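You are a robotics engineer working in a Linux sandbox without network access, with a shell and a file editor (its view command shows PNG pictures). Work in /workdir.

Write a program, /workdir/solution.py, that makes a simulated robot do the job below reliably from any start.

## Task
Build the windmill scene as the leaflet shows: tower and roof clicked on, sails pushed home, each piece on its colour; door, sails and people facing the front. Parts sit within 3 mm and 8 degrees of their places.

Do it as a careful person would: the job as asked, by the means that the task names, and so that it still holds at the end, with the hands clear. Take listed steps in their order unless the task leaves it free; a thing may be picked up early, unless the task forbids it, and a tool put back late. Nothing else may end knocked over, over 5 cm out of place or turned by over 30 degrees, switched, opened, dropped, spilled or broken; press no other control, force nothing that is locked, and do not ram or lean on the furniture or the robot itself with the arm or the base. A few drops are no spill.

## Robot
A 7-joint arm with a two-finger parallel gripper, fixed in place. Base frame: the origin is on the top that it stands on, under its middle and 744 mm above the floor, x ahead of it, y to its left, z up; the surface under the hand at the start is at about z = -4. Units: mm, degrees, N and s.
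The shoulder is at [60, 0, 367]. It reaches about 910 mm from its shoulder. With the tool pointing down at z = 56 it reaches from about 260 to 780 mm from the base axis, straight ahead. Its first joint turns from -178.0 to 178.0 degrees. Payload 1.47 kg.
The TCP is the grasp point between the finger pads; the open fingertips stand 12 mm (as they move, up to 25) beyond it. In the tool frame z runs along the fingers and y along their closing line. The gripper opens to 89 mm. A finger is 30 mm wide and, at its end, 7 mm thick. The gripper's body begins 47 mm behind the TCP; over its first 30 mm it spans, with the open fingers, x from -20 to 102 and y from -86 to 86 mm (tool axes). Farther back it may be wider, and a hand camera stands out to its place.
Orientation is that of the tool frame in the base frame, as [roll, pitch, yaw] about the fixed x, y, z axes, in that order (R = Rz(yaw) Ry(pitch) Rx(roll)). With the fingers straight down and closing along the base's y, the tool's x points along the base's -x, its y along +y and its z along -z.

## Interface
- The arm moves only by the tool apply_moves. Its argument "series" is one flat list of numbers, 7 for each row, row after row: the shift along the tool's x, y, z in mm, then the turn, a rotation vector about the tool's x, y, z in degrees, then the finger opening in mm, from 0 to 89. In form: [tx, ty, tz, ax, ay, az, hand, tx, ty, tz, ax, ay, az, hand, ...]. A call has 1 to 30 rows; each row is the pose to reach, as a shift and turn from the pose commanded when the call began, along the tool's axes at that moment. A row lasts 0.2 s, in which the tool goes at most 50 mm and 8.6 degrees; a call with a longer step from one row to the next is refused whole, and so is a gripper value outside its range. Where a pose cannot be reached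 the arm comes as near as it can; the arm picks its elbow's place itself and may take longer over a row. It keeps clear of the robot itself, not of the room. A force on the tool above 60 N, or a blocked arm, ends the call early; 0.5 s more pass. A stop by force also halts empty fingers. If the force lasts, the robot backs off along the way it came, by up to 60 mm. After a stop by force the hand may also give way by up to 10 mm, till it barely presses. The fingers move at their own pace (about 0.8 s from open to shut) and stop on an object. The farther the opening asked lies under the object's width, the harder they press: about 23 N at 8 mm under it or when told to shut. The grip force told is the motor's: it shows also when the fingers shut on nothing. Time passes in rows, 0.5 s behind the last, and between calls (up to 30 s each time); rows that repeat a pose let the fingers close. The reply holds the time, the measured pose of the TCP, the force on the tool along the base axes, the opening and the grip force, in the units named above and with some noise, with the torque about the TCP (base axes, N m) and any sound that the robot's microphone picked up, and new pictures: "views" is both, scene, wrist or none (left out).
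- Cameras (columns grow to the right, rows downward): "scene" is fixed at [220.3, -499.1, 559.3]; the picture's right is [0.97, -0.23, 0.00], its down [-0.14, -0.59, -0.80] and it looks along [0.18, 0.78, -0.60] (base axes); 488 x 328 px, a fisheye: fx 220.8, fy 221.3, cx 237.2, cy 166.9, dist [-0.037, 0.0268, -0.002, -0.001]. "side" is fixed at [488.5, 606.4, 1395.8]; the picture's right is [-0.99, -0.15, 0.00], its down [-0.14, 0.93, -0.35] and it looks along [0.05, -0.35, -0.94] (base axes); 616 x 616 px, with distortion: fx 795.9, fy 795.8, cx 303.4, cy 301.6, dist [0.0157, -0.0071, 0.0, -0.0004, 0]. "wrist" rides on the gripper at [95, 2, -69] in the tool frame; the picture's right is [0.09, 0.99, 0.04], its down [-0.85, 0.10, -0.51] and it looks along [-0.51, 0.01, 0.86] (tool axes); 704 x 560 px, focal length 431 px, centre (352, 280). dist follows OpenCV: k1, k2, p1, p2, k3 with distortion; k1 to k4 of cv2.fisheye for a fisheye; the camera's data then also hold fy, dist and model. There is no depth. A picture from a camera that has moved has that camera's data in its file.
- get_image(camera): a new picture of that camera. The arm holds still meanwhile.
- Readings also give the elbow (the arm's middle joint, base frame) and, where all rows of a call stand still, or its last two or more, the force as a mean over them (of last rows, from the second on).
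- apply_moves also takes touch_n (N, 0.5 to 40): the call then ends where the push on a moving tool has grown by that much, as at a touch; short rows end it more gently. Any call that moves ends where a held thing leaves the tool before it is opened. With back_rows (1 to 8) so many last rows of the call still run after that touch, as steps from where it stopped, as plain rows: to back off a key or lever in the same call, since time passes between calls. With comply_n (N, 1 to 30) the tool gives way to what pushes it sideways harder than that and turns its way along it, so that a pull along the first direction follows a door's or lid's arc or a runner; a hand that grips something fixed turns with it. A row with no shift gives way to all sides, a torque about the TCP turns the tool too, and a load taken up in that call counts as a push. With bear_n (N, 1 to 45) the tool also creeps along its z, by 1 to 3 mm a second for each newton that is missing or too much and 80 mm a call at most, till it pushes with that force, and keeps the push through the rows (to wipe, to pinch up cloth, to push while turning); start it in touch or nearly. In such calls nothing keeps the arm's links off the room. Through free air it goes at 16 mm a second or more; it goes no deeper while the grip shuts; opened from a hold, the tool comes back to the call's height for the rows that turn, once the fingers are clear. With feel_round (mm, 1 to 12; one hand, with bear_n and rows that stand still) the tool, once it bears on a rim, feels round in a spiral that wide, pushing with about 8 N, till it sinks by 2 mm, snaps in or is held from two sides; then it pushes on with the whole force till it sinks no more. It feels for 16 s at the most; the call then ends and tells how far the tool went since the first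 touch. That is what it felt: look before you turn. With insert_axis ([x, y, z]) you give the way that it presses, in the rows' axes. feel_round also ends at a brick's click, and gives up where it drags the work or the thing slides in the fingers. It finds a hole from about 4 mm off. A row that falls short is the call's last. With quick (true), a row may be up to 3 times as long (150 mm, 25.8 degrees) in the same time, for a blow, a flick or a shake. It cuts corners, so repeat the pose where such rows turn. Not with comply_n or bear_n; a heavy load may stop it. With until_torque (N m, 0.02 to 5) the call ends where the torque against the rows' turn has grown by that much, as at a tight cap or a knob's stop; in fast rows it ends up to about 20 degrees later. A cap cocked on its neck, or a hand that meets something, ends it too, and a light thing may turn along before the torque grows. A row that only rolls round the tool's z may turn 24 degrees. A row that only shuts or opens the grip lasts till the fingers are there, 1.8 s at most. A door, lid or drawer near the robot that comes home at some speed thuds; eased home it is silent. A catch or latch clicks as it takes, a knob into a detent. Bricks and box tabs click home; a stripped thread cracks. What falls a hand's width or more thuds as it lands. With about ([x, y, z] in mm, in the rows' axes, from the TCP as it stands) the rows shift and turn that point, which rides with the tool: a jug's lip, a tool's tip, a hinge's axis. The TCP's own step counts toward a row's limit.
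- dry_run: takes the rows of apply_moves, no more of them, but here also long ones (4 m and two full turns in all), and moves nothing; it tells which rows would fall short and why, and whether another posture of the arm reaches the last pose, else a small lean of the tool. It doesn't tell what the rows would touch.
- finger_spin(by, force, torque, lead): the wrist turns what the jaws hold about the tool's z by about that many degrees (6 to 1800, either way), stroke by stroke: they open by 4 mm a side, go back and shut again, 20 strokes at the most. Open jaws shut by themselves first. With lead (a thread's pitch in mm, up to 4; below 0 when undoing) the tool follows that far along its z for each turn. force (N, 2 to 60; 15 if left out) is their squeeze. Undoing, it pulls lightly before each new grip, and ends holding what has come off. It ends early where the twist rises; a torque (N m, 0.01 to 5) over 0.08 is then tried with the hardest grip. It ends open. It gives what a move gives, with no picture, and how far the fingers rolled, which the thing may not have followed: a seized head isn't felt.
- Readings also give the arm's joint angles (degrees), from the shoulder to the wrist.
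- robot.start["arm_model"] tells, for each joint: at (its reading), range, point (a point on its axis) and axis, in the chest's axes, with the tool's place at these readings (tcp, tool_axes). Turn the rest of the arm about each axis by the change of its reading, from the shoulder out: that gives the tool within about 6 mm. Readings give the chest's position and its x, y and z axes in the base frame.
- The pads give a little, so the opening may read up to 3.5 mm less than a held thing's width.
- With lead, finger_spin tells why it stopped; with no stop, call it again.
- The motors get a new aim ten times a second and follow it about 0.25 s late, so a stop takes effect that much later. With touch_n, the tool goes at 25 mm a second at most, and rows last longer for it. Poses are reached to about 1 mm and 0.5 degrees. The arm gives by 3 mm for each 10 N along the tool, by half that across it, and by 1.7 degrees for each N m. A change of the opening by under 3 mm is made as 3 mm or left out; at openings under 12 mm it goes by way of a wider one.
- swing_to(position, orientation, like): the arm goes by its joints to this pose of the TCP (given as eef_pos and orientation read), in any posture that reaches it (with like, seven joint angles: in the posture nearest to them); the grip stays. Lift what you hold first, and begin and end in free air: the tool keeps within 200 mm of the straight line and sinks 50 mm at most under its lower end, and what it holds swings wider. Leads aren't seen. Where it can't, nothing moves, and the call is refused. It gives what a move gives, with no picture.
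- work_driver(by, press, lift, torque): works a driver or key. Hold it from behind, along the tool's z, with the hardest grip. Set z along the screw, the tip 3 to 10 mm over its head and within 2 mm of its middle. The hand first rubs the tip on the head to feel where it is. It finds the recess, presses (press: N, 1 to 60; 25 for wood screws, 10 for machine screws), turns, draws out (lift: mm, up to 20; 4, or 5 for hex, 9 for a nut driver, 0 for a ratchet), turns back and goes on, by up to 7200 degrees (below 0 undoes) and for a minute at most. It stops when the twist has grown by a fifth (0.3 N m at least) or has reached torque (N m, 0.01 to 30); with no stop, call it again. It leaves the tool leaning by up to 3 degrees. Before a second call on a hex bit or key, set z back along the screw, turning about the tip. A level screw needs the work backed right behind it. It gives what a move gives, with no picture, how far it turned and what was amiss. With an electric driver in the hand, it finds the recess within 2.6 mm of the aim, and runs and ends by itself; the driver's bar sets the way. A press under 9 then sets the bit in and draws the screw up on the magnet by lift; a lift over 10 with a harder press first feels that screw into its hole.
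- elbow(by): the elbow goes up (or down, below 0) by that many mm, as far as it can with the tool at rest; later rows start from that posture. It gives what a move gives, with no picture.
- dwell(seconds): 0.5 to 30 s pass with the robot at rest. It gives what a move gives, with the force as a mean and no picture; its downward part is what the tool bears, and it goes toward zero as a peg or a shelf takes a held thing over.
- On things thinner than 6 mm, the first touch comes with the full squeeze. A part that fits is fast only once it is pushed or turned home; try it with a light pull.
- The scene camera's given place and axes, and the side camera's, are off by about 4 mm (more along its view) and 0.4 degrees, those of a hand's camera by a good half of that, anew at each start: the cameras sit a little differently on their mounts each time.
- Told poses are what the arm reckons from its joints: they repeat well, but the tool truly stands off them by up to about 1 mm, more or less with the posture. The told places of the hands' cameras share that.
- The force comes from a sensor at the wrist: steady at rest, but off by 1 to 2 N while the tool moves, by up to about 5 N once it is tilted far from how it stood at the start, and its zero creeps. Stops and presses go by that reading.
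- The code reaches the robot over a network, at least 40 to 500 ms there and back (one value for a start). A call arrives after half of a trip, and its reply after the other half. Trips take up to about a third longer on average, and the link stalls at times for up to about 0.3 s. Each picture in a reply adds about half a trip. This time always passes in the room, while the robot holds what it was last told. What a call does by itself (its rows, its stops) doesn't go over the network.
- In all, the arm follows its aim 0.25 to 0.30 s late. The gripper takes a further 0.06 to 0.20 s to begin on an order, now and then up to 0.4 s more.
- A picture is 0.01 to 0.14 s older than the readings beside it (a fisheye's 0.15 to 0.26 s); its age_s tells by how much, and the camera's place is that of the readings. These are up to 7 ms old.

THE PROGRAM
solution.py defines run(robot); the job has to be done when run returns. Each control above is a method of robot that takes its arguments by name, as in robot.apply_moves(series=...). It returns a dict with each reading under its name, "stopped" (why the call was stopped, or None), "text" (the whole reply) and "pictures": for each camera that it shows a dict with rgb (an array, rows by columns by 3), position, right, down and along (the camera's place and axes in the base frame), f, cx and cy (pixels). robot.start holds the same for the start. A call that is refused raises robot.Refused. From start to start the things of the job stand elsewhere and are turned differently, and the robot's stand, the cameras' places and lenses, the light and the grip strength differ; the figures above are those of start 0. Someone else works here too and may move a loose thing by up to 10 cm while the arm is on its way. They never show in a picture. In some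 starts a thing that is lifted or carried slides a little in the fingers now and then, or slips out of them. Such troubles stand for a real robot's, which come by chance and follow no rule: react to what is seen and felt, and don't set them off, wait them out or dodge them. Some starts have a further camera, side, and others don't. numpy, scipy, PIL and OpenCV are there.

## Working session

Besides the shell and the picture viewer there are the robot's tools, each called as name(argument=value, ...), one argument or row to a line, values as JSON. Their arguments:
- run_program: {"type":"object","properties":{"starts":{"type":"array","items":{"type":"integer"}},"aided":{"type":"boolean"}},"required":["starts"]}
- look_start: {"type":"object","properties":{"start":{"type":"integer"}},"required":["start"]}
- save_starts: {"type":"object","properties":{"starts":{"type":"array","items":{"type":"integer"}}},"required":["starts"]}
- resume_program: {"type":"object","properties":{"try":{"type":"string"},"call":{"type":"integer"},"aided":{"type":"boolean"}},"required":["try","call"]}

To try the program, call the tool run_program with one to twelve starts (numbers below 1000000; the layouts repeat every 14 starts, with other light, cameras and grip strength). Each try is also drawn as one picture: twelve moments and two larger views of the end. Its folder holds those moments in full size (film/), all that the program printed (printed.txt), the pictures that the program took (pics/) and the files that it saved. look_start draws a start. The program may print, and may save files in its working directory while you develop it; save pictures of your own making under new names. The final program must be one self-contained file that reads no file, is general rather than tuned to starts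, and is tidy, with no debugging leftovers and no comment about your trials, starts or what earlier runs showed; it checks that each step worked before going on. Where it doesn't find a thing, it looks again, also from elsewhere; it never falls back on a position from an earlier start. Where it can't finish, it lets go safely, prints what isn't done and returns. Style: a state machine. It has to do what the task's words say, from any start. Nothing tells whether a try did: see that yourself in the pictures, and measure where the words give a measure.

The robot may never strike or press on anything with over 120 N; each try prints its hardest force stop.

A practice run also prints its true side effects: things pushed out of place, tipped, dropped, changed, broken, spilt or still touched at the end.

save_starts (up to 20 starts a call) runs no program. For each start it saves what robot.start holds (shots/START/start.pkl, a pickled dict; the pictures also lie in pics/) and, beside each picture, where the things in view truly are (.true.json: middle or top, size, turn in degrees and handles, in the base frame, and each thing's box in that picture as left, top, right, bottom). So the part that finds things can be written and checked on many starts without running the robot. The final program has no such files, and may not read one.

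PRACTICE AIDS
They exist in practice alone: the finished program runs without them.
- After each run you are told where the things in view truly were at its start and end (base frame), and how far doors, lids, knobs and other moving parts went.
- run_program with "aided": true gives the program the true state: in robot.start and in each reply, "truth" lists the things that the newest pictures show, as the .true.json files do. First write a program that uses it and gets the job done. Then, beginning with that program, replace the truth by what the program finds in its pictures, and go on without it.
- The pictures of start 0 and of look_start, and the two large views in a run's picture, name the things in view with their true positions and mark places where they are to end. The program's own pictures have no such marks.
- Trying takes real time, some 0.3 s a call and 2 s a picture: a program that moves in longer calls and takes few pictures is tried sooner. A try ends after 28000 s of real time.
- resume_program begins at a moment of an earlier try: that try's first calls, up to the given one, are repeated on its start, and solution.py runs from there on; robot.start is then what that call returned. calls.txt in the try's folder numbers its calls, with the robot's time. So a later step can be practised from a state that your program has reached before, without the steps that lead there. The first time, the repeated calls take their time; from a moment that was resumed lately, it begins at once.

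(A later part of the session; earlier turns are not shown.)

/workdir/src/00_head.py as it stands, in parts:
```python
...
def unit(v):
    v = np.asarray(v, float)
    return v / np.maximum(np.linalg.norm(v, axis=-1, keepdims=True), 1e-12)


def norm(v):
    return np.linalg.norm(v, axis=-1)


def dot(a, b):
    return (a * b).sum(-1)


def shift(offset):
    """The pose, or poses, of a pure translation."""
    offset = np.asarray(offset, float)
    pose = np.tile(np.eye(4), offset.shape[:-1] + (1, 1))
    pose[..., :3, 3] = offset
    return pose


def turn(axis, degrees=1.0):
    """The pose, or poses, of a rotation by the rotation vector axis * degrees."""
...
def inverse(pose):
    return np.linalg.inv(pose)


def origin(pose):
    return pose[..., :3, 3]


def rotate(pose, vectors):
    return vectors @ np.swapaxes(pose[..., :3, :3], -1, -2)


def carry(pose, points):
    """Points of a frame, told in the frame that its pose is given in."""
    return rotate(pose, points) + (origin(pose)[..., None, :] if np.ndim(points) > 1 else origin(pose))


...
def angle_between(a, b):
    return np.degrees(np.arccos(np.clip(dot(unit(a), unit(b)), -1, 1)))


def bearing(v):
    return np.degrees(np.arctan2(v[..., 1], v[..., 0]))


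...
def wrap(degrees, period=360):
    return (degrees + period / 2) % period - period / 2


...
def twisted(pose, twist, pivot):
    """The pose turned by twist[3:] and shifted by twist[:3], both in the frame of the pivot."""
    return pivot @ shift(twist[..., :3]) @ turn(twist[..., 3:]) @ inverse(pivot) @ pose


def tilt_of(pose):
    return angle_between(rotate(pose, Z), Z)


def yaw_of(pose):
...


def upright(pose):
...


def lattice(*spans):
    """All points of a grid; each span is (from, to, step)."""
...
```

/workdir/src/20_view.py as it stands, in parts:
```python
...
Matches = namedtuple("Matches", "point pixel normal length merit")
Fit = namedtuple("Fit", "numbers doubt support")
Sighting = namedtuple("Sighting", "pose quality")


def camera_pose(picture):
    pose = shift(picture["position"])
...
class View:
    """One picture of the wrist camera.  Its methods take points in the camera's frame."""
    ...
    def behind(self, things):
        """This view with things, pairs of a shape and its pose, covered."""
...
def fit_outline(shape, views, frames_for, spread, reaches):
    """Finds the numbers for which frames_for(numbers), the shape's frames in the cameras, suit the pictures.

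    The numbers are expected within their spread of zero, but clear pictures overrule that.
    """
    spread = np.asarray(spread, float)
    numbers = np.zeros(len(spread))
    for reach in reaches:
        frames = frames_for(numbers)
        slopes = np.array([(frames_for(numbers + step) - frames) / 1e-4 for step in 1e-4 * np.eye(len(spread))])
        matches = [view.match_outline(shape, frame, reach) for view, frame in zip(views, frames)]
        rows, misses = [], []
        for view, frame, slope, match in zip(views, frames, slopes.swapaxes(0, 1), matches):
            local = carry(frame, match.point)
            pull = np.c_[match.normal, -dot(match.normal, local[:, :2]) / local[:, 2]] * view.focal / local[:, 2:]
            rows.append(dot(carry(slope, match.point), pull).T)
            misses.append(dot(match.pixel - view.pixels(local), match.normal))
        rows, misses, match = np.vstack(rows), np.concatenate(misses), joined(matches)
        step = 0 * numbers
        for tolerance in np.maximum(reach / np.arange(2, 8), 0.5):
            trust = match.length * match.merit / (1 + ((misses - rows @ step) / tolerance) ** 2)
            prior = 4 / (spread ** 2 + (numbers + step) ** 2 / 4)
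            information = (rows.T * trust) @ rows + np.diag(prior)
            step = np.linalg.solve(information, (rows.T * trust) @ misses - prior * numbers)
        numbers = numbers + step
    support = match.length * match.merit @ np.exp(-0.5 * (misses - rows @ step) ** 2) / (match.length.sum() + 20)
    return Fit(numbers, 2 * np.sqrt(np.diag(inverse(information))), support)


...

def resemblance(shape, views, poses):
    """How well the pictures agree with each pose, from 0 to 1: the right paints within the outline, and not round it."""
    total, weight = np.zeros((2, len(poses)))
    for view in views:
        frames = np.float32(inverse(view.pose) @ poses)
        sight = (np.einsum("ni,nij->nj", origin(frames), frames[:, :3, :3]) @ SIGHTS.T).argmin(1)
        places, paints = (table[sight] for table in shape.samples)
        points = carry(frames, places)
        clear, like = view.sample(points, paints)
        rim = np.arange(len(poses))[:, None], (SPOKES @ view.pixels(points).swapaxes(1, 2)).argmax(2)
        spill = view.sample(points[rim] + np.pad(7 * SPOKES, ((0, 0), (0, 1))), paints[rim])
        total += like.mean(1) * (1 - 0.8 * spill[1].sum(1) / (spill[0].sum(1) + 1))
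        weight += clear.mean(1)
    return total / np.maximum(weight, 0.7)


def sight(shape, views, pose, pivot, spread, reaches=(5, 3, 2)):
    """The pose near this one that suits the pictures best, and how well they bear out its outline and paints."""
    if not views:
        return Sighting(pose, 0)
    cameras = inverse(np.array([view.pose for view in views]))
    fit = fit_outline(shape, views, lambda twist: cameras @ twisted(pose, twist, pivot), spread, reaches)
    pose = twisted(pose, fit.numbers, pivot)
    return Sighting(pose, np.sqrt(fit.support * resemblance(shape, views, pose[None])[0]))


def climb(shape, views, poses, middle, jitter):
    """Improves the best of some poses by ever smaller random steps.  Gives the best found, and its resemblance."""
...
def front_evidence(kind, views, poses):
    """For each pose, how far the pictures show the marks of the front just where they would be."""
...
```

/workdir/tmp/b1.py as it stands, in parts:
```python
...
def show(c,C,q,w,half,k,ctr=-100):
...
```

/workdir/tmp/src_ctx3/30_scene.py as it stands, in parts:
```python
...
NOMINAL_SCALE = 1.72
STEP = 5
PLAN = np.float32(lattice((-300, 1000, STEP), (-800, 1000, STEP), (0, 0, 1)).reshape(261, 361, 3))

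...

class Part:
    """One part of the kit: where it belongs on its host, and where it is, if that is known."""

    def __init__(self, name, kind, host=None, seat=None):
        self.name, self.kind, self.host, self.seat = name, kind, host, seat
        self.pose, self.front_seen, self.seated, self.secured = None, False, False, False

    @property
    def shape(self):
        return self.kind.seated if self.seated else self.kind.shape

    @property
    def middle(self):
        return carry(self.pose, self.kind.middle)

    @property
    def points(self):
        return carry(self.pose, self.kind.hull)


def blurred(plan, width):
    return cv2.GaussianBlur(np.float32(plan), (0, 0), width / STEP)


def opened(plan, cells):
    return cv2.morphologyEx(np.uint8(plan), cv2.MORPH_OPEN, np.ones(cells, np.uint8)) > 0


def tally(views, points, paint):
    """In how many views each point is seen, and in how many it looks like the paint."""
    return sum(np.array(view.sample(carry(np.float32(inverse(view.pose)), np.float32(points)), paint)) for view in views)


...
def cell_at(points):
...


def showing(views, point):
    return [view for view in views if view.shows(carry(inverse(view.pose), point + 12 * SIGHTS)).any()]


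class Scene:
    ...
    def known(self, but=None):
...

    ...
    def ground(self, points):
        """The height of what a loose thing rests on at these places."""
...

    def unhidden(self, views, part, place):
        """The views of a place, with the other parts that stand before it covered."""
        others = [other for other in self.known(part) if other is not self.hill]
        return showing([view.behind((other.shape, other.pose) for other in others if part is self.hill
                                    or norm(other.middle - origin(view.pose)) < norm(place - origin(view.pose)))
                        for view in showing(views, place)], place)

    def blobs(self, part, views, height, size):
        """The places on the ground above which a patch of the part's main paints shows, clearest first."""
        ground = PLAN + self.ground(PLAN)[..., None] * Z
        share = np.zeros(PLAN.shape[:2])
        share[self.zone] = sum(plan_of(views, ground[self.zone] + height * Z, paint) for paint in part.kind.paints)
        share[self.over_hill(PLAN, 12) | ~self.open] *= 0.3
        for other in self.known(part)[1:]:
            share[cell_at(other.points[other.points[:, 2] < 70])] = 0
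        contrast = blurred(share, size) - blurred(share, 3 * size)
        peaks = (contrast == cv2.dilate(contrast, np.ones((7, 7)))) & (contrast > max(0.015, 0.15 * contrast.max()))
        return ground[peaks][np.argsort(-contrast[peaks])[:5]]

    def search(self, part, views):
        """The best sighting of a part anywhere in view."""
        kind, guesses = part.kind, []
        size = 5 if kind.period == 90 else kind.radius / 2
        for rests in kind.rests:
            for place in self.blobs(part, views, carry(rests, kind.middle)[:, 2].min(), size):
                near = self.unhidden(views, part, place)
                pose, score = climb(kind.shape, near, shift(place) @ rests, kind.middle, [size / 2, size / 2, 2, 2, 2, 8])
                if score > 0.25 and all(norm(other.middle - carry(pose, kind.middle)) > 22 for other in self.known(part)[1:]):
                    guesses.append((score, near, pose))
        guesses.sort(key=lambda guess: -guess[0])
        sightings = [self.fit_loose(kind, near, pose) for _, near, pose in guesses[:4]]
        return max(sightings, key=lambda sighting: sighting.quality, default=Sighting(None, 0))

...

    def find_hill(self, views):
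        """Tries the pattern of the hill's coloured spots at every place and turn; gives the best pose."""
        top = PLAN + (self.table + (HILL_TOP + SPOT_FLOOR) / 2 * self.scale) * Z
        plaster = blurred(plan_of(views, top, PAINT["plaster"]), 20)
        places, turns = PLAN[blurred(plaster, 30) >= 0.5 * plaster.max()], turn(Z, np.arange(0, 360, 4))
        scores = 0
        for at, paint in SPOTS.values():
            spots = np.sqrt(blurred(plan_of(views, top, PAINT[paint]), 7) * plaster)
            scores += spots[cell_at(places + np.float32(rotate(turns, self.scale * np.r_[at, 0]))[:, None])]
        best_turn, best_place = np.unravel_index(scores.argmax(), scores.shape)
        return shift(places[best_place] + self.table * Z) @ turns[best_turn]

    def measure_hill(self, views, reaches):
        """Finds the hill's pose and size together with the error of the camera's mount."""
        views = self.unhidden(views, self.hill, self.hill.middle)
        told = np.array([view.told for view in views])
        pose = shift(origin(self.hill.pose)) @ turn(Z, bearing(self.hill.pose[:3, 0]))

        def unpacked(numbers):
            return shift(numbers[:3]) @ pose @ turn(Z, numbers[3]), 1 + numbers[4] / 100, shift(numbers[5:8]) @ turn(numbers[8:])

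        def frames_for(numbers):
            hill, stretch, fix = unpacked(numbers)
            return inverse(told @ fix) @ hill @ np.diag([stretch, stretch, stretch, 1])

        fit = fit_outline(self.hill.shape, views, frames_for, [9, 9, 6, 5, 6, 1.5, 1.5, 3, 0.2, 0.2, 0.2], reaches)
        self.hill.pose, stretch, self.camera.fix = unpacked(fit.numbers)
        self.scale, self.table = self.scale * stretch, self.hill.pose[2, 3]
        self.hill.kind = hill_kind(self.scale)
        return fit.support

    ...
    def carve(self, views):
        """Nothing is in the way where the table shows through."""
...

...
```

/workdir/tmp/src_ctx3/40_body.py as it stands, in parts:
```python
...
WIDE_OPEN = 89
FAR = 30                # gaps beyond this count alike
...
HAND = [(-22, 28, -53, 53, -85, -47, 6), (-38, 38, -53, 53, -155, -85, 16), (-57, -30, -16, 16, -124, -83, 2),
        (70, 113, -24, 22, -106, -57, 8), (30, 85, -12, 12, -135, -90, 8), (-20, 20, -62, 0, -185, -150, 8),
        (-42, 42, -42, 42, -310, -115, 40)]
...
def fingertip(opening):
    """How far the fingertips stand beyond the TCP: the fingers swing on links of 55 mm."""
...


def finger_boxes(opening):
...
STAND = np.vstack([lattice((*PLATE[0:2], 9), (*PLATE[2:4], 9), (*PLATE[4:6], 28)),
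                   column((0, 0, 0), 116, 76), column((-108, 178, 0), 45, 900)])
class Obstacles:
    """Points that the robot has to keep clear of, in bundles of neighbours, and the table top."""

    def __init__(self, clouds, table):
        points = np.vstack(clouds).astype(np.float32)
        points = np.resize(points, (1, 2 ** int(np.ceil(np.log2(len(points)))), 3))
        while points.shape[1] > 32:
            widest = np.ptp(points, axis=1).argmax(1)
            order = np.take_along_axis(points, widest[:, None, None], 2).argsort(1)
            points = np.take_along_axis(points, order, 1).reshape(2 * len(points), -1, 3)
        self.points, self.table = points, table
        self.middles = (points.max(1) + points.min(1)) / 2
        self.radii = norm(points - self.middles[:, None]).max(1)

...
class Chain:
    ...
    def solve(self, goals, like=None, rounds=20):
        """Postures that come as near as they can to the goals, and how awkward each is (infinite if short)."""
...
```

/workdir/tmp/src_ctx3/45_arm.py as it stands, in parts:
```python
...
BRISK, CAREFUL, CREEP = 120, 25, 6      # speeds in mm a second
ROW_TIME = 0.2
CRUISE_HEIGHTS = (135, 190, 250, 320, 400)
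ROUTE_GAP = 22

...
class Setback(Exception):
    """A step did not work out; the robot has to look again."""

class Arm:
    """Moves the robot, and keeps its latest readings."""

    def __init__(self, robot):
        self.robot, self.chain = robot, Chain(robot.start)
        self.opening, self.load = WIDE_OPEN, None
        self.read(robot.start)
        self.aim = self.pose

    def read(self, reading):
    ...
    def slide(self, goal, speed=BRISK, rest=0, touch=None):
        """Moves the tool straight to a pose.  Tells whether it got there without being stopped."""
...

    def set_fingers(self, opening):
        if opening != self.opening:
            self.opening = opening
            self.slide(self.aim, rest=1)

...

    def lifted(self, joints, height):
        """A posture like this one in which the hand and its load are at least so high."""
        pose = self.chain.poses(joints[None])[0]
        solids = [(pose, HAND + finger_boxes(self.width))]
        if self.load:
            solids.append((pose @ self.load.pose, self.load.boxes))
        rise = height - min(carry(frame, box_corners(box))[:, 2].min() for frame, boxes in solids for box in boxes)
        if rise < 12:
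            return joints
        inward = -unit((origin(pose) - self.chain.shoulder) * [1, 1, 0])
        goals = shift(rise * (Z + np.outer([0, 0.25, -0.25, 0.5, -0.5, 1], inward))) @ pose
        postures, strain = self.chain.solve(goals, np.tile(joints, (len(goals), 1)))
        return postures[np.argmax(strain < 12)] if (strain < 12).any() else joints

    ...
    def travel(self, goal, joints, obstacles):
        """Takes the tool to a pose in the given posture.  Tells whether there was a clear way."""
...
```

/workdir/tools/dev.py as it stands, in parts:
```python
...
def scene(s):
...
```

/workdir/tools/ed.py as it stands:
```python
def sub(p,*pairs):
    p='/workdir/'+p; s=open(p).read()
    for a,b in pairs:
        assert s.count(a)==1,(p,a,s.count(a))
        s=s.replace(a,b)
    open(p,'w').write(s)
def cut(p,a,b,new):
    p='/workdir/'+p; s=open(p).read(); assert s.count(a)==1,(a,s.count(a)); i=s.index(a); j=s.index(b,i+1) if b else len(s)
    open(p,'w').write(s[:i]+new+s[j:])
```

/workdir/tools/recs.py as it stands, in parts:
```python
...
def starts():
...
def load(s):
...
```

```bash
cd /workdir; sed -n 1,60p runs/007_start9/log.txt | cut -c1-190; echo; grep -n -i "touch\|stopp" runs/012_start9/log.txt | cut -c1-400 | head; python - <<'E'
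import pickle
st=pickle.load(open('/workdir/shots/9/start.pkl','rb')); print(st.keys())
import sys; sys.path.insert(0,'tools')
from recs import *
R=load(22); print(R[20]['truth'][:3])
E
```

```text
swing [-58. -48.  36. 149.  25.  67.  52.] dq [ 1.8  1.1 -1.4  0.1 -1.6 -0.6  1.2] dp [ 0.  -0.4 -0.1] dt 2.2 None [0.3, -0.2, 0.0]
swing [-11. -42.  -0. 169.   0.  53. -20.] dq [ 0.3  0.1  0.   0.  -0.3  0.1  0.6] dp [-0.1  0.3 -0.5] dt 2.4 None [-0.1, -0.2, 0.0]
go [294.6 -43.8 230. ] dp [-0.1  0.2  0.4] dq [ 0. -0. -0. -0.  0.  0. -0.] F [-0.3, 0.1, -0.1] w 45.2 0.1 {'mean force': [-0.19, -0.06, -0.11]}
go [294.6 -43.8 130. ] dp [-0.5  0.5 -0.4] dq [  0.  24.  -0.   6.  -0. -30.   0.] F [-0.1, 0.0, 0.1] w 45.2 0.0 {}
go [294.6 -43.8  92. ] dp [ 0.2  0.3 -0.5] dq [ -0.  14.   0.  -0.  -1. -13.   0.] F [0.0, 0.1, -0.1] w 45.2 0.1 {}
go [294.6 -43.8  50.4] dp [0.2 0.4 0. ] dq [  1.  16.  -2.  -2.  -3. -14.   2.] F [0.0, 0.1, 0.0] w 45.2 0.0 {}
GRIP rel 90 ztip 20
go [294.6 -43.8  50.4] dp [-0.3  0.3 -0.1] dq [ 0.  0. -0.  0.  0. -0.  0.] F [0.0, 0.0, 2.1] w 24.4 27.8 {'mean force': [0.04, 0.17, 0.48]}
go [294.6 -43.8  50.4] dp [-0.3  0.3 -0.1] dq [0. 0. 0. 0. 0. 0. 0.] F [0.2, -0.2, 0.0] w 45.2 0.0 {'mean force': [0.09, -0.06, -0.06]}
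   TRUTH [([293.0, -44.0, 28.0], -81.0, 0)]
go [294.6 -43.8  92. ] dp [-0.3 -0.1 -0.1] dq [  3. -16.  -3.   2.   0.  13.  29.] F [0.0, 0.4, -0.1] w 45.2 0.2 {}
go [294.6 -43.8  50.4] dp [-0.2 -0.2 -0.2] dq [ -3.  16.   5.  -2.   5. -14.  -3.] F [-0.3, 0.0, 0.0] w 45.2 0.1 {}
GRIP rel 60 ztip 20
go [294.6 -43.8  50.4] dp [-0.3 -0.2 -0.2] dq [0. 0. 0. 0. 0. 0. 0.] F [0.0, 0.0, -0.2] w 24.0 28.0 {'mean force': [-0.13, -0.09, 0.42]}
go [294.6 -43.8  50.4] dp [-0.3 -0.2 -0.2] dq [0. 0. 0. 0. 0. 0. 0.] F [0.0, -0.1, -0.1] w 44.8 0.0 {'mean force': [-0.03, -0.11, -0.06]}
   TRUTH [([291.0, -43.0, 28.0], -90.0, 0)]
go [294.6 -43.8  92. ] dp [-0.4 -0.2 -0.3] dq [  4. -16.  -6.   2.  -5.  14.  18.] F [-0.2, 0.0, 0.0] w 44.8 0.0 {}
go [294.6 -43.8  50.4] dp [-0.2 -0.4 -0.2] dq [ -5.  16.   8.  -2.   9. -14.  -6.] F [0.1, 0.1, 0.2] w 44.8 0.1 {}
GRIP rel 45 ztip 20
go [294.6 -43.8  50.4] dp [-0.3 -0.3 -0.1] dq [ 0. -0.  0.  0.  0.  0.  0.] F [-0.1, 0.1, 0.1] w 26.8 27.8 {'mean force': [0.0, -0.01, 0.68]}
go [294.6 -43.8  50.4] dp [-0.4 -0.3 -0.2] dq [0. 0. 0. 0. 0. 0. 0.] F [0.1, -0.2, 0.2] w 44.4 0.0 {'mean force': [0.08, -0.1, 0.21]}
   TRUTH [([292.0, -42.0, 28.0], -92.0, 0)]
go [294.6 -43.8  92. ] dp [-0.4  0.5 -0.3] dq [ 16. -16. -20.   2. -16.  13.  36.] F [-0.1, -0.1, 0.2] w 44.4 0.0 {}
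go [294.6 -43.8  50.4] dp [ 0.3 -0.1  0.1] dq [-16.  16.  26.  -3.  33. -13. -23.] F [0.0, 0.0, 0.4] w 44.4 0.2 {}
GRIP rel 20 ztip 20
go [294.6 -43.8  50.4] dp [ 0.3 -0.2  0.2] dq [ 0.  0.  0.  0.  0. -0.  0.] F [0.3, -0.2, 1.3] w 30.0 27.8 {'mean force': [0.0, -0.01, 0.69]}
go [294.6 -43.8  50.4] dp [ 0.3 -0.2  0.2] dq [0. 0. 0. 0. 0. 0. 0.] F [0.1, -0.1, 0.2] w 44.8 0.1 {'mean force': [0.02, -0.08, 0.28]}
   TRUTH [([295.0, -41.0, 28.0], -93.0, 0)]
go [294.6 -43.8  92. ] dp [-0.6 -0.5 -0.2] dq [ 28. -17. -41.   3. -39.  14.  46.] F [0.0, -0.1, 0.3] w 44.8 0.0 {}
go [294.6 -43.8  50.4] dp [-0.1 -0.2 -0.1] dq [-23.  18.  42.  -6.  68. -12. -48.] F [0.1, 0.2, 0.1] w 44.8 0.1 {}
GRIP rel 0 ztip 20
go [294.6 -43.8  50.4] dp [-0.1 -0.2  0. ] dq [0. 0. 0. 0. 0. 0. 0.] F [-0.2, 0.1, 0.3] w 30.0 27.8 {'mean force': [0.0, 0.0, 0.28]}
go [294.6 -43.8  50.4] dp [-0.1 -0.2  0. ] dq [-0.  0.  0.  0.  0. -0.  0.] F [-0.1, 0.0, 0.2] w 44.8 0.1 {'mean force': [-0.02, 0.02, 0.23]}
   TRUTH [([296.0, -41.0, 28.0], -93.0, 0)]
go [294.6 -43.8  92. ] dp [-0.3 -0.3 -0.1] dq [ 18. -18. -37.   6. -66.  12.   3.] F [0.2, 0.1, 0.0] w 44.8 0.0 {}
go [294.6 -43.8  64.2] dp [-0.1 -0.3  0.4] dq [ -3.  12.  19.  -3.  53.  -8. -36.] F [0.3, -0.2, 0.5] w 44.8 0.0 {}
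GRIP rel 45 ztip 28
go [294.6 -43.8  64.2] dp [-0.4 -0.3  0.3] dq [0. 0. 0. 0. 0. 0. 0.] F [0.2, -0.2, 0.5] w 24.4 27.4 {'mean force': [0.22, -0.16, 0.48]}
go [294.6 -43.8  64.2] dp [-0.4 -0.3  0.2] dq [0. 0. 0. 0. 0. 0. 0.] F [0.2, -0.1, 0.6] w 44.8 0.1 {'mean force': [0.2, -0.14, 0.32]}
   TRUTH [([293.0, -44.0, 28.0], -92.0, 0)]
go [294.6 -43.8  92. ] dp [ 0.2  0.2 -0.2] dq [ 10. -12. -28.   3. -57.   8.  85.] F [0.3, -0.1, 0.1] w 44.8 0.1 {}
go [294.6 -43.8  64.2] dp [ 0.5 -0.3 -0.1] dq [ -7.  13.  25.  -3.  61.  -8. -42.] F [0.2, -0.2, 0.3] w 44.8 0.0 {}
GRIP rel 0 ztip 28
go [294.6 -43.8  64.2] dp [ 0.3 -0.3 -0.2] dq [ 0.  0.  0.  0.  0. -0.  0.] F [0.0, -0.2, 0.2] w 24.0 27.6 {'mean force': [0.18, -0.13, 0.95]}
go [294.6 -43.8  64.2] dp [ 0.3 -0.3 -0.2] dq [-0.  0.  0.  0.  0.  0. -0.] F [0.2, -0.2, 0.3] w 44.8 0.0 {'mean force': [0.15, -0.13, 0.45]}
   TRUTH [([293.0, -44.0, 28.0], -93.0, 0)]
go [294.6 -43.8  92. ] dp [0.  0.2 0. ] dq [  3. -13. -20.   4. -58.   8. -50.] F [0.1, 0.1, 0.0] w 44.8 0.0 {}
go [294.6 -43.8  64.2] dp [0.2 0.2 0.1] dq [ -7.  12.  23.  -3.  51.  -9. -35.] F [-0.1, 0.1, 0.4] w 44.8 0.0 {}
GRIP rel 90 ztip 28
go [294.6 -43.8  64.2] dp [-0.1  0.1 -0. ] dq [0. 0. 0. 0. 0. 0. 0.] F [0.1, 0.0, 0.5] w 23.6 28.3 {'mean force': [-0.06, 0.03, 0.53]}
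go [294.6 -43.8  64.2] dp [-0.1  0.1 -0. ] dq [0. 0. 0. 0. 0. 0. 0.] F [0.0, 0.0, 0.4] w 44.8 0.0 {'mean force': [-0.03, 0.03, 0.45]}
   TRUTH [([293.0, -44.0, 28.0], -93.0, 0)]
go [294.6 -43.8  92. ] dp [-0.3  0.  -0.1] dq [ 15. -12. -34.   3. -56.   9.  83.] F [0.1, 0.1, 0.4] w 44.8 0.0 {}
go [294.6 -43.8  76.4] dp [-0.4  0.1  0. ] dq [  9.   7.   4.  -0.  37.  -6. -25.] F [0.0, 0.1, 0.2] w 44.8 0.0 {}
GRIP rel 45 ztip 35
go [294.6 -43.8  76.4] dp [-0.3  0.   0. ] dq [ 0.  0.  0.  0.  0. -0.  0.] F [0.2, -0.1, 0.4] w 22.0 27.1 {'mean force': [0.05, -0.1, 0.57]}
go [294.6 -43.8  76.4] dp [-0.3  0.   0. ] dq [0. 0. 0. 0. 0. 0. 0.] F [0.1, -0.2, 0.2] w 44.4 0.0 {'mean force': [0.01, -0.08, 0.39]}
   TRUTH [([293.0, -44.0, 28.0], -93.0, 0)]
go [294.6 -43.8  92. ] dp [-0.7  0.5 -0.5] dq [ -2.  -8. -12.   0. -42.   6.  28.] F [-0.1, -0.2, 0.4] w 44.4 0.2 {}
go [294.6 -43.8  85. ] dp [-0.4 -0.4  0.2] dq [ 5.  3. -2.  0.  9. -3. -6.] F [-0.2, 0.0, 0.4] w 44.4 0.2 {}

1:dict_keys(['stopped', 'text', 'time_s', 'eef_pos', 'orientation', 'contact_force', 'moment', 'grip_width', 'gripper_force', 'joint angles', 'elbow', "joints allow a turn about the tool's z of", 'chest position', 'chest axes', 'truth', 'pictures', 'arm_model'])
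6:go [554.8 169.  195. ] dp [0.3 0.1 9.9] dq [-1.  2.  1.  1.  1. -2. -1.] F [-0.1, 0.2, 0.9] w 20.8 0.7 {'stopped': "stopped in row 19: the force on the tool changed by as much as was asked; the commanded pose now lies on the row's line, as far along as the tool got", 'stopped in row 19': "the force on the tool changed by as much as was asked; the commanded pose now lies on the row's line, as far
21:go [554.8 169.  230. ] dp [-0.6  0.2  0.1] dq [ 0. -3. -0. -1. -3.  4.  2.] F [0.3, -0.1, 0.2] w 19.2 0.1 {'stopped': 'stopped in row 1: the held thing left the tool; the commanded pose is now the measured one', 'stopped in row 1': 'the held thing left the tool; the commanded pose is now the measured one'}
38:go [504.6 209.2 153.8] dp [-1.2  1.6  0.2] dq [-2.  1. -1. -1. -1. -2. -1.] F [0.6, 1.2, 0.7] w 19.2 28.5 {'stopped': "stopped in row 23: the force on the tool changed by as much as was asked; the commanded pose now lies on the row's line, as far along as the tool got", 'stopped in row 23': "the force on the tool changed by as much as was asked; the commanded pose now lies on the row's line, as
dict_keys(['stopped', 'text', 'time_s', 'eef_pos', 'orientation', 'contact_force', 'moment', 'grip_width', 'gripper_force', 'joint angles', 'elbow', 'chest position', 'chest axes', 'pictures', 'arm_model'])
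[{'name': 'plaster hill', 'centre': [373.0, 332.0, 6.0], 'size': [330.0, 158.0, 23.0], 'yaw': -92.0, 'tilt': 0, 'foot_top_z': [-6.0, 18.0]}, {'name': 'sail cross', 'centre': [513.0, 596.0, 24.0], 'size': [142.0, 142.0, 70.0], 'yaw': -178.0, 'tilt': 36, 'foot_top_z': [-51.0, 99.0]}, {'name': 'clay cypress', 'centre': [266.0, 62.0, 48.0], 'size': [26.0, 26.0, 108.0], 'yaw': -113.0, 'tilt': 0, 'foot_top_z': [-6.0, 103.0]}]
```

```bash
cd /workdir; python - <<'E'
import sys; sys.path.insert(0,'tools')
from ed import *
sub('src/20_view.py',('Fit = namedtuple("Fit", "numbers doubt support")','Fit = namedtuple("Fit", "numbers support")'),
 ('Fit(numbers, 2 * np.sqrt(np.diag(inverse(information))), support)','Fit(numbers, support)'),
 ('Sighting = namedtuple("Sighting", "pose quality")\n','Sighting = namedtuple("Sighting", "pose quality")\n\nFIXED = 1e-4            # the spread of a number that a fit has to leave alone\n'),
 ('def resemblance(shape, views, poses):','def resemblance(shape, views, poses, least_seen=0.7):'),
 ('np.maximum(weight, 0.7)','np.maximum(weight, least_seen)'),
 ('resemblance(shape, views, pose[None])[0]','resemblance(shape, views, pose[None], 0.3)[0]'))
sub('src/30_scene.py',('''STEP = 5
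''','''FOUND, CONFIRMED = 0.43, 0.3    # the least quality of a sighting anywhere, and of one where a thing is expected
STEP = 5
'''))
cut('src/30_scene.py','class Part:','def blurred','''class Part:
    """One part of the kit: where it belongs on its host, and where it is, unless it is lost or in the hand."""

    def __init__(self, name, kind, host=None, seat=None):
        self.name, self.kind, self.host, self.seat = name, kind, host, seat
        self.pose = self.last_place = None
        self.front_seen = self.seated = self.clicked = self.done = False
        self.tries = 0

    @property
    def shape(self):
        return self.kind.seated if self.seated else self.kind.shape

    @property
    def middle(self):
        return carry(self.pose, self.kind.middle)

    @property
    def points(self):
        return carry(self.pose, self.kind.hull)

    def lose(self):
        self.pose, self.last_place = None, self.middle
        self.front_seen = self.seated = self.clicked = self.done = False

    def alike(self, pose):
        """All poses in which it looks as in this one."""
        return pose @ turn(Z, np.arange(0, 360, self.kind.period))


''')
cut('src/30_scene.py','    def unhidden(','    def blobs','''    def points(self, but=None):
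        return np.vstack([STAND, self.walls, self.clutter, *(part.points for part in self.known(but))])

    def obstacles(self, but=None):
        """What is in the way.  Till the table is mapped, all that could stand on it is."""
        return Obstacles(self.points(but), 150 if self.zone is None else self.table)

    def goal(self, part, like=None):
        """Where a part belongs; of the turns that look alike, the one nearest to a given pose."""
        goal = part.host.pose @ part.seat
        if tilt_of(goal) < 45:
            goal = shift(origin(goal)) @ turn(Z, yaw_of(self.hill.pose))
        if like is None:
            return goal
        spin = yaw_of(inverse(goal) @ like)
        return goal @ turn(Z, spin if part.kind.period == ROUND else spin - wrap(spin, part.kind.period))

    def parking_place(self, near):
        """A place on the table with room all round, in easy reach."""
        free = np.uint8(self.open)
        free[cell_at(self.points())] = 0
        room = STEP * cv2.distanceTransform(free, cv2.DIST_L2, 5)
        stretch = abs(norm(PLAN) - 480)
        merit = np.minimum(room, 130) - stretch ** 2 / 500 - norm(PLAN - near) / 15
        return PLAN[np.unravel_index(np.where(room > 45, merit, -np.inf).argmax(), room.shape)] + self.table * Z

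    def move(self, part, pose):
        """Gives a part a new pose, and takes along what is seated in it."""
        for other in self.parts:
            if other.seated and other.host is part:
                self.move(other, pose @ inverse(part.pose) @ other.pose)
        part.pose = pose

    def watch(self, view):
        """Nothing is in the way, and no loose part is still there, where a new picture shows the bare table."""
        self.carve([view])
        for part in self.known()[1:]:
            seen, bare = tally([view], part.points, TABLE).mean(1)
            if not part.seated and seen > 0.5 and bare > 0.7 * seen:
                part.lose()

    def unhidden(self, views, part, place):
        """The views of a place, with the other parts that stand before it covered."""
        others = [other for other in self.known(part) if other is not self.hill]
        if part is self.hill:
            return [view.behind((other.shape, other.pose) for other in others) for view in views]
        return showing([view.behind((other.shape, other.pose) for other in others
                                    if norm(other.middle - origin(view.pose)) < norm(place - origin(view.pose)))
                        for view in showing(views, place)], place)

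''')
cut('src/30_scene.py','    def search(','    def find_hill','''    def guesses(self, part, views):
        """The poses that look most like a part, anywhere in view."""
        kind, guesses = part.kind, []
        size = 5 if kind.period == 90 else kind.radius / 2
        for rests in kind.rests:
            for place in self.blobs(part, views, carry(rests, kind.middle)[:, 2].min(), size):
                pose, score = climb(kind.shape, self.unhidden(views, part, place), shift(place) @ rests, kind.middle,
                                    [size / 2, size / 2, 2, 2, 2, 8])
                taken = any(norm(other.middle - carry(pose, kind.middle)) < 22 for other in self.known(part)[1:])
                if score > 0.25 and not taken:
                    guesses.append((score, pose))
        return [pose for _, pose in sorted(guesses, key=lambda guess: -guess[0])[:4]]

    def search(self, part, views):
        """Looks for a loose part where it was and anywhere in view.  Tells whether it was found."""
        guesses = self.guesses(part, views) + ([] if part.pose is None else [part.pose])
        best = max((self.fit_loose(part, views, guess) for guess in guesses), key=quality_of, default=Sighting(None, 0))
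        if best.quality and 60 < tilt_of(best.pose) < 120:
            end_for_end = twisted(best.pose, np.r_[0, 0, 0, 180 * Z], shift(carry(best.pose, part.kind.height / 2 * Z)))
            best = max(best, self.fit_loose(part, views, end_for_end), key=quality_of)
        if best.quality > FOUND:
            part.pose = best.pose
        return best.quality > FOUND

    def fit_loose(self, part, views, pose):
        """Sharpens the pose of a loose part.  One that nearly stands is taken to stand; sails rest anyhow."""
        kind, spread = part.kind, [5, 5, 3, 4, 4, 6]
        middle = carry(pose, kind.middle)
        if tilt_of(pose) < 15 and kind.period != 90:
            pose = shift([*middle[:2], self.ground(middle)]) @ turn(Z, yaw_of(pose))
            spread = [5, 5, 0.5 if len(views) > 1 else FIXED, FIXED, FIXED, 4]
        return sight(kind.shape, self.unhidden(views, part, middle), pose, shift(middle), spread)

    def find_front(self, part, views):
        """Turns a part's pose to where the marks of its front show.  Tells whether they do."""
        views, poses = self.unhidden(views, part, part.middle), part.pose @ turn(Z, np.arange(0, 360, 4))
        evidence = front_evidence(part.kind, views, poses)
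        evidence = np.maximum(evidence, 0.3 * evidence).sum(1)
        if evidence.max() < 0.025:
            return False
        pose = poses[evidence.argmax()]
        part.pose = sight(part.shape, views, pose, pose, [1, 1, FIXED, FIXED, FIXED, 5]).pose
        return True

    def refit(self, part, views):
        """Measures anew where the hill stands, and the mill up to this part.  Tells whether they are still there."""
        if part.host and not self.refit(part.host, views):
            return False
        pose, quality = sight(part.shape, self.unhidden(views, part, part.middle), upright(part.pose), upright(part.pose),
                              [2, 2, 0.5, FIXED, FIXED, 1], (5, 3, 2) if part.host else (10, 5, 3, 2))
        if quality > CONFIRMED:
            self.move(part, pose)
        return quality > CONFIRMED or part.clicked

''')
sub('src/30_scene.py',('pose = shift(origin(self.hill.pose)) @ turn(Z, bearing(self.hill.pose[:3, 0]))','pose = upright(self.hill.pose)'),
('''def showing(views''','''def quality_of(sighting):
    return sighting.quality


def showing(views'''))
sub('src/40_body.py',('''    def __init__(self, clouds, table):
        points = np.vstack(clouds).astype(np.float32)
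        points = np.resize(points, (1,''','''    def __init__(self, points, table):
        points = np.resize(np.float32(points), (1,'''))
sub('src/45_arm.py',('''class Arm:
''','''def crowding(gaps, least):
    """What it costs to come so near to things: nothing when far off, and no end under the least gap."""
    return np.where(gaps < least, np.inf, 6 * least * (1 / np.maximum(gaps, least) - 1 / FAR))


class Arm:
'''),('''    def set_fingers(''','''    def reach(self, goal, speed=BRISK):
        """Moves the tool straight to a pose, and corrects it till the readings agree."""
        for _ in range(3):
            if not self.slide(goal @ inverse(self.pose) @ self.aim, speed, rest=2):
                raise Setback(self.stopped)
            if norm(origin(goal) - origin(self.pose)) < 0.3:
                return

    def feel_to(self, goal):
        """Moves the tool straight to a pose through what should be free air."""
        if not self.slide(goal @ inverse(self.pose) @ self.aim, CAREFUL, touch=6):
            raise Setback(f"the way was not free: {self.stopped}")

    def give_way(self, axis, free_force):
        """The shift that takes off the tool what pushes it across an axis."""
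        push = self.force - free_force
        return SIDE_GIVE * (push - axis * (push @ axis))

    def set_fingers('''),('''ROW_TIME = 0.2
''','''ROW_TIME = 0.2
SIDE_GIVE = 0.2                         # mm that the arm gives for each newton across the tool
'''),('''    def lifted(''','''    def appraise(self, poses, lift, obstacles, opening, spare=0):
        """The postures from which to come straight to some poses from a lift away, and what each would cost."""
        way = shift(np.outer([0, 0.2, 0.5, 1] if lift.any() else [0], lift))[:, None] @ poses
        joints, cost = np.zeros((len(poses), 7)), np.zeros(len(poses))
        for boxes, least in ((finger_boxes(opening), 2), (HAND, 4)):
            gaps = obstacles.gaps(way.reshape(-1, 4, 4), boxes).reshape(len(way), -1)
            cost += crowding(gaps.min(0), max(least, spare))
        free = np.isfinite(cost)
        if free.any():
            low, low_strain = self.chain.solve(poses[free])
            joints[free], high_strain = self.chain.solve(way[-1, free], low, 6)
            gaps = np.minimum(self.chain.gaps(low, obstacles), self.chain.gaps(joints[free], obstacles))
            cost[free] += np.maximum(low_strain, high_strain) + crowding(gaps, max(8, spare))
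        return joints, cost

    def lifted('''))
E
cat > src/50_eye.py <<'E'

# ---------------------------------------------------------------- looking

Outlook = namedtuple("Outlook", "distances elevations")
CLOSE = Outlook((180, 260), (32, 56))
OVERHEAD = Outlook((260, 320), (60, 84))
ACROSS = Outlook((270, 330), (35, 47))
DETAIL = Outlook((170, 210), (50, 70))


def survey_poses(shoulder, offset):
    """Two arcs of tool poses high over the table: one looks inward, the other outward."""
    arcs = [(azimuth, 400, 10, 0) for azimuth in range(-100, 101, 40)]
    arcs += [(azimuth, 470, 0, 150) for azimuth in range(95, -116, -30)]
    azimuth, radius, tilt, spin = np.transpose(arcs)
    return (shift([*shoulder[:2], 380]) @ turn(Z, azimuth + offset) @ shift(np.outer(radius, X))
            @ turn(Y, -tilt) @ turn(X, 180) @ turn(Z, spin))


def viewpoints(target, outlook):
    """Camera poses that look at a place from all round."""
    azimuth, elevation, distance, roll = lattice((0, 340, 20), (*outlook.elevations, 12), (*outlook.distances, 40),
                                                 (-90, 210, 60)).T
    return shift(target) @ turn(Z, azimuth) @ turn(Y, -90 - elevation) @ shift(np.outer(-distance, Z)) @ turn(Z, roll)


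def blocked(ways, points):
    """Which lines of sight from the origin pass close by any of the points."""
    points = np.float32(points[norm(points) < 220][::3])
    along = points @ np.float32(unit(ways)).T
    return ((along > 12) & (dot(points, points)[:, None] - along ** 2 < 14 ** 2)).any(0)


class Eye:
    """Carries the wrist camera to where it sees what is asked for."""

    def __init__(self, arm, scene):
        self.arm, self.scene = arm, scene

    def snap(self):
        view = View(self.scene.camera, self.arm.robot.get_image(camera="wrist")["pictures"]["wrist"], self.arm.width)
        if self.scene.parts:
            self.scene.watch(view)
        return view

    def survey(self, offset):
        """Views of the whole table."""
        arm, obstacles, views = self.arm, self.scene.obstacles(), []
        poses = survey_poses(arm.chain.shoulder, offset)
        for pose, joints, cost in zip(poses, *arm.appraise(poses, 0 * Z, obstacles, WIDE_OPEN, 15)):
            if cost < np.inf and arm.travel(pose, joints, obstacles):
                arm.set_fingers(WIDE_OPEN)
                views.append(self.snap())
        return views

    def look(self, target, part, outlook, earlier, side=None):
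        """A list with one more view of a place, unlike the earlier ones and if possible from the given side; or none."""
        arm, obstacles = self.arm, self.scene.obstacles()
        eyes = viewpoints(target, outlook)
        tools, ways = eyes @ inverse(self.scene.camera.mount), origin(eyes) - target
        dislike = ((180 - tilt_of(tools)) / 40) ** 2 + norm(ways) / 80 + 8 * blocked(ways, self.scene.points(part) - target)
        for view in earlier:
            dislike += 9 * np.exp(-(angle_between(ways, origin(view.pose) - target) / 45) ** 2)
        if side is not None:
            dislike += abs(wrap(bearing(ways) - side)) / 15
        if outlook is CLOSE:
            dislike -= angle_between(ways, Z) / 12
        joints, cost = np.zeros((len(tools), 7)), np.full(len(tools), np.inf)
        for some in np.array_split(np.argsort(dislike), 12):
            if dislike[some[0]] + 2 < cost.min():
                joints[some], effort = arm.appraise(tools[some], 0 * Z, obstacles, WIDE_OPEN, 20)
                cost[some] = dislike[some] + effort + abs(joints[some] - arm.joints).max(1) / 150
        for best in np.argsort(cost)[:8]:
            if cost[best] < np.inf and arm.travel(tools[best], joints[best], obstacles):
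                arm.set_fingers(WIDE_OPEN)
                return [self.snap()]
        return []
E
cat > src/55_grip.py <<'E'

# ---------------------------------------------------------------- gripping

STANDOFF = 90           # the length of the straight way to a part or its place, and back
PLAY = 12               # how much wider than a part the fingers open

Grip = namedtuple("Grip", "cost pose joints")       # the tool's pose in the part's frame


def pinches(height, pitch, aside, opening):
    """Tool poses all round a part, in which its axis crosses the fingertips' edge at a height, aside from the middle."""
    return shift(height * Z) @ turn(Z, SPINS) @ turn(Y, pitch) @ turn(X, 180) @ shift([-aside, 0, -fingertip(opening)])


def grip_styles(kind):
    """The ways to hold a part, best first: each is a dislike, tool poses all round it, and what is amiss with each."""
    styles, askew = [], abs(wrap(SPINS, 180))
    for (rank, (height, leeway)), pitch in product(enumerate(kind.holds), range(-75, 76, 15)):
        for corner, dislike in ((17, 0), (0, 0.3), (-10, 1))[:3 if pitch else 1]:
            poses = pinches(height, pitch, corner * np.sin(np.radians(pitch)), kind.width)
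            amiss = np.where(askew > leeway, np.inf, 0.3 * askew / leeway * (len(kind.marks) > 0))
            styles.append((rank + dislike + ((pitch - 5) / 45) ** 2, poses, amiss))
    return sorted(styles, key=lambda style: style[0])


def choose_grip(arm, scene, part, lift, goal, period, random):
    """The best grip that suits both where a part is and its goal, which may be turned by any number of periods."""
    kind, obstacles = part.kind, scene.obstacles(part)
    itself, best = Obstacles(kind.hull, -np.inf), Grip(np.inf, None, None)
    for dislike, poses, amiss in grip_styles(kind):
        if dislike + 0.5 > best.cost:
            break
        cost = dislike + amiss + crowding(itself.gaps(poses, HAND), 2) + (part.tries > 2) * 2 * random.random(len(SPINS))
        cost[itself.gaps(poses, finger_boxes(kind.width + 6)) < 0.5] = np.inf
        if cost.min() < best.cost:
            putting = arm.appraise(goal @ poses, rotate(goal, STANDOFF * Z), obstacles, kind.width + PLAY)[1]
            cost += np.resize(putting.reshape(-1, period // SPIN_STEP).min(0), len(SPINS))
        if cost.min() < best.cost:
            joints, taking = arm.appraise(part.pose @ poses, lift, obstacles, kind.width + PLAY)
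            cost += taking + (rotate(part.pose @ poses, Y) @ unit(lift) / 0.15) ** 2
            best = min(best, Grip(cost.min(), poses[cost.argmin()], joints[cost.argmin()]), key=lambda grip: grip.cost)
    return best
E
cat > tools/t10.py <<'E'
from dev import *
class Rb: pass
for s in (list(map(int,sys.argv[1:])) or starts()):
    st,S=scene(s); rb=Rb(); rb.start=st; arm=Arm(rb); rnd=np.random.default_rng(0); line=''; t0=time.time()
    def desc(g,p):
        if g.pose is None: return 'NONE'
        z=g.pose[:3,2]; 
        return '%.1f(p%.0f h%.0f)'%(g.cost,np.degrees(np.arcsin(-g.pose[2,0])),carry(g.pose,fingertip(p.kind.width)*Z)[2]/S.scale)
    for p in S.parts:
        goal=S.goal(p); line+=' '+p.name[:3]+':'
        if p.pose is not None:
            g=Grip(np.inf,None,None)
            if p.name!='tower': g=choose_grip(arm,S,p,90*Z,goal,p.kind.period,rnd); line+=desc(g,p)
            if g.cost>14:
                park=shift(S.parking_place(p.middle))@turn(Z,yaw_of(goal))
                g=choose_grip(arm,S,p,90*Z,park,ROUND,rnd); line+='P'+desc(g,p)
                p.pose=park; g=choose_grip(arm,S,p,90*Z,goal,p.kind.period,rnd); line+='>'+desc(g,p)
        p.pose=goal; p.seated=True
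    print(s,line,'%.0fs'%(time.time()-t0))
E
cd tools; (python t10.py 14 15 16 17 18 19 20 & python t10.py 21 22 23 24 25 26 27; wait)
```

```text
14  tow:P5.5(p-75 h33)>1.4(p-0 h48) roo:1.3(p-0 h11) sai:2.3(p45 h37) lef:NONEP1.2(p30 h22)>NONE rig:1.4(p30 h22) dru:3.8(p30 h27) she:2.4(p15 h28) sac:2.2(p30 h15) wel:2.1(p15 h10) wat:1.4(p-0 h27) lav:1.3(p-0 h27) mil:2.3(p15 h28) 13s
15  tow:P3.3(p45 h38)>0.8(p-0 h38) roo:1.1(p15 h12) sai: lef:1.4(p30 h25) rig:4.3(p-60 h22) dru: she:2.1(p30 h30) sac:3.9(p30 h16) wel:2.2(p-0 h9) wat:1.1(p15 h21) lav: mil:NONEP1.8(p30 h30)>2.6(p30 h30) 11s
16  tow:P2.9(p45 h38)>0.9(p-0 h38) roo:1.0(p-0 h11) sai:5.3(p-75 h42) lef:1.8(p30 h22) rig:1.2(p30 h25) dru:1.3(p-0 h27) she:2.1(p15 h28) sac:3.7(p15 h10) wel:2.0(p-0 h9) wat:1.5(p15 h28) lav:1.3(p-0 h27) mil:2.6(p30 h30) 9s
17  tow:P3.5(p-60 h38)>1.5(p-0 h48) roo:1.4(p-15 h12) sai:6.0(p60 h39) lef:6.0(p15 h29) rig:1.5(p45 h27) dru:1.5(p-0 h27) she:2.1(p15 h28) sac:2.6(p15 h14) wel:2.2(p15 h10) wat:2.3(p30 h29) lav:1.8(p15 h28) mil:2.6(p15 h28) 11s
18  tow:P2.9(p60 h45)>1.3(p-0 h48) roo:1.4(p15 h12) sai:0.9(p-0 h32) lef:1.5(p30 h22) rig:2.6(p30 h30) dru:2.6(p-15 h28) she:3.3(p30 h29) sac:2.1(p30 h15) wel:2.7(p30 h11) wat:1.9(p30 h29) lav:1.7(p15 h28) mil:3.1(p-30 h27) 10s
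19  tow:P9.8(p-75 h32)>0.7(p-0 h38) roo:2.7(p-45 h16) sai:5.5(p-75 h42) lef:1.2(p30 h22) rig:1.0(p30 h25) dru:2.1(p-15 h28) she:2.6(p15 h28) sac:2.5(p30 h16) wel:2.9(p30 h15) wat:1.2(p-0 h20) lav:1.3(p-0 h27) mil:2.2(p30 h30) 10s
20  tow:P3.9(p60 h45)>1.4(p-0 h48) roo:1.4(p15 h12) sai:2.8(p-45 h37) lef:1.5(p30 h22) rig:1.2(p30 h22) dru:1.8(p-0 h27) she:2.5(p15 h28) sac:2.6(p30 h15) wel:2.0(p15 h10) wat:1.7(p15 h28) lav:1.9(p15 h28) mil:2.6(p30 h29) 9s
21  tow:P6.1(p60 h55)>1.4(p-0 h48) roo:1.3(p-0 h11) sai:1.9(p30 h34) lef:2.4(p45 h27) rig:1.3(p30 h22) dru:1.9(p15 h28) she:NONEP1.6(p30 h29)>1.5(p15 h28) sac:3.6(p30 h15) wel:2.2(p15 h10) wat:3.0(p15 h27) lav:1.4(p-0 h27) mil:2.0(p15 h28) 15s
22  tow:P6.2(p-75 h38)>0.9(p-0 h38) roo:1.1(p15 h12) sai:2.9(p60 h40) lef:2.6(p30 h25) rig:1.1(p30 h25) dru:1.5(p-0 h27) she:2.8(p15 h28) sac:2.3(p30 h16) wel:2.7(p30 h15) wat:1.4(p15 h28) lav:2.1(p30 h30) mil:2.4(p30 h30) 10s
23  tow:P2.7(p60 h45)>1.5(p-0 h38) roo:1.3(p-0 h11) sai:1.3(p15 h33) lef:1.9(p30 h22) rig:1.1(p30 h24) dru:1.7(p-0 h27) she:4.4(p-30 h29) sac:2.9(p15 h14) wel:3.0(p30 h14) wat:1.6(p-0 h20) lav:2.0(p30 h29) mil:2.3(p30 h29) 9s
24  tow:P2.8(p45 h38)>1.3(p-0 h48) roo:1.1(p-0 h11) sai:1.4(p15 h33) lef:3.0(p15 h29) rig:1.8(p30 h22) dru:2.1(p15 h28) she:2.1(p15 h28) sac:2.3(p30 h15) wel:2.6(p30 h14) wat:1.5(p15 h28) lav:1.7(p-0 h27) mil:6.4(p30 h26) 11s
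25  tow:P3.9(p-75 h47)>1.3(p-0 h48) roo:1.7(p30 h13) sai:6.0(p-75 h41) lef:2.8(p45 h22) rig:1.4(p45 h27) dru:2.6(p-0 h27) she:1.9(p15 h28) sac:2.6(p30 h15) wel:2.1(p15 h10) wat:1.4(p-0 h27) lav:1.3(p-0 h27) mil:NONEP3.9(p30 h26)>1.9(p30 h29) 14s
26  tow:P3.8(p-60 h38)>1.4(p15 h49) roo:0.9(p-0 h11) sai:2.8(p45 h37) lef:3.3(p15 h29) rig:1.1(p30 h25) dru:2.8(p15 h27) she:2.2(p15 h28) sac:2.5(p30 h16) wel:2.3(p-0 h9) wat:1.9(p-0 h27) lav:2.0(p-0 h27) mil:3.3(p45 h32) 13s
27  tow:P3.9(p30 h48)>1.8(p15 h49) roo:1.2(p-0 h11) sai:1.7(p45 h37) lef:1.9(p30 h24) rig:1.6(p30 h24) dru:1.6(p-0 h27) she:2.3(p30 h29) sac:2.3(p30 h15) wel:3.4(p-0 h12) wat:1.7(p15 h28) lav:1.6(p-0 h27) mil:2.9(p30 h27) 10s
```

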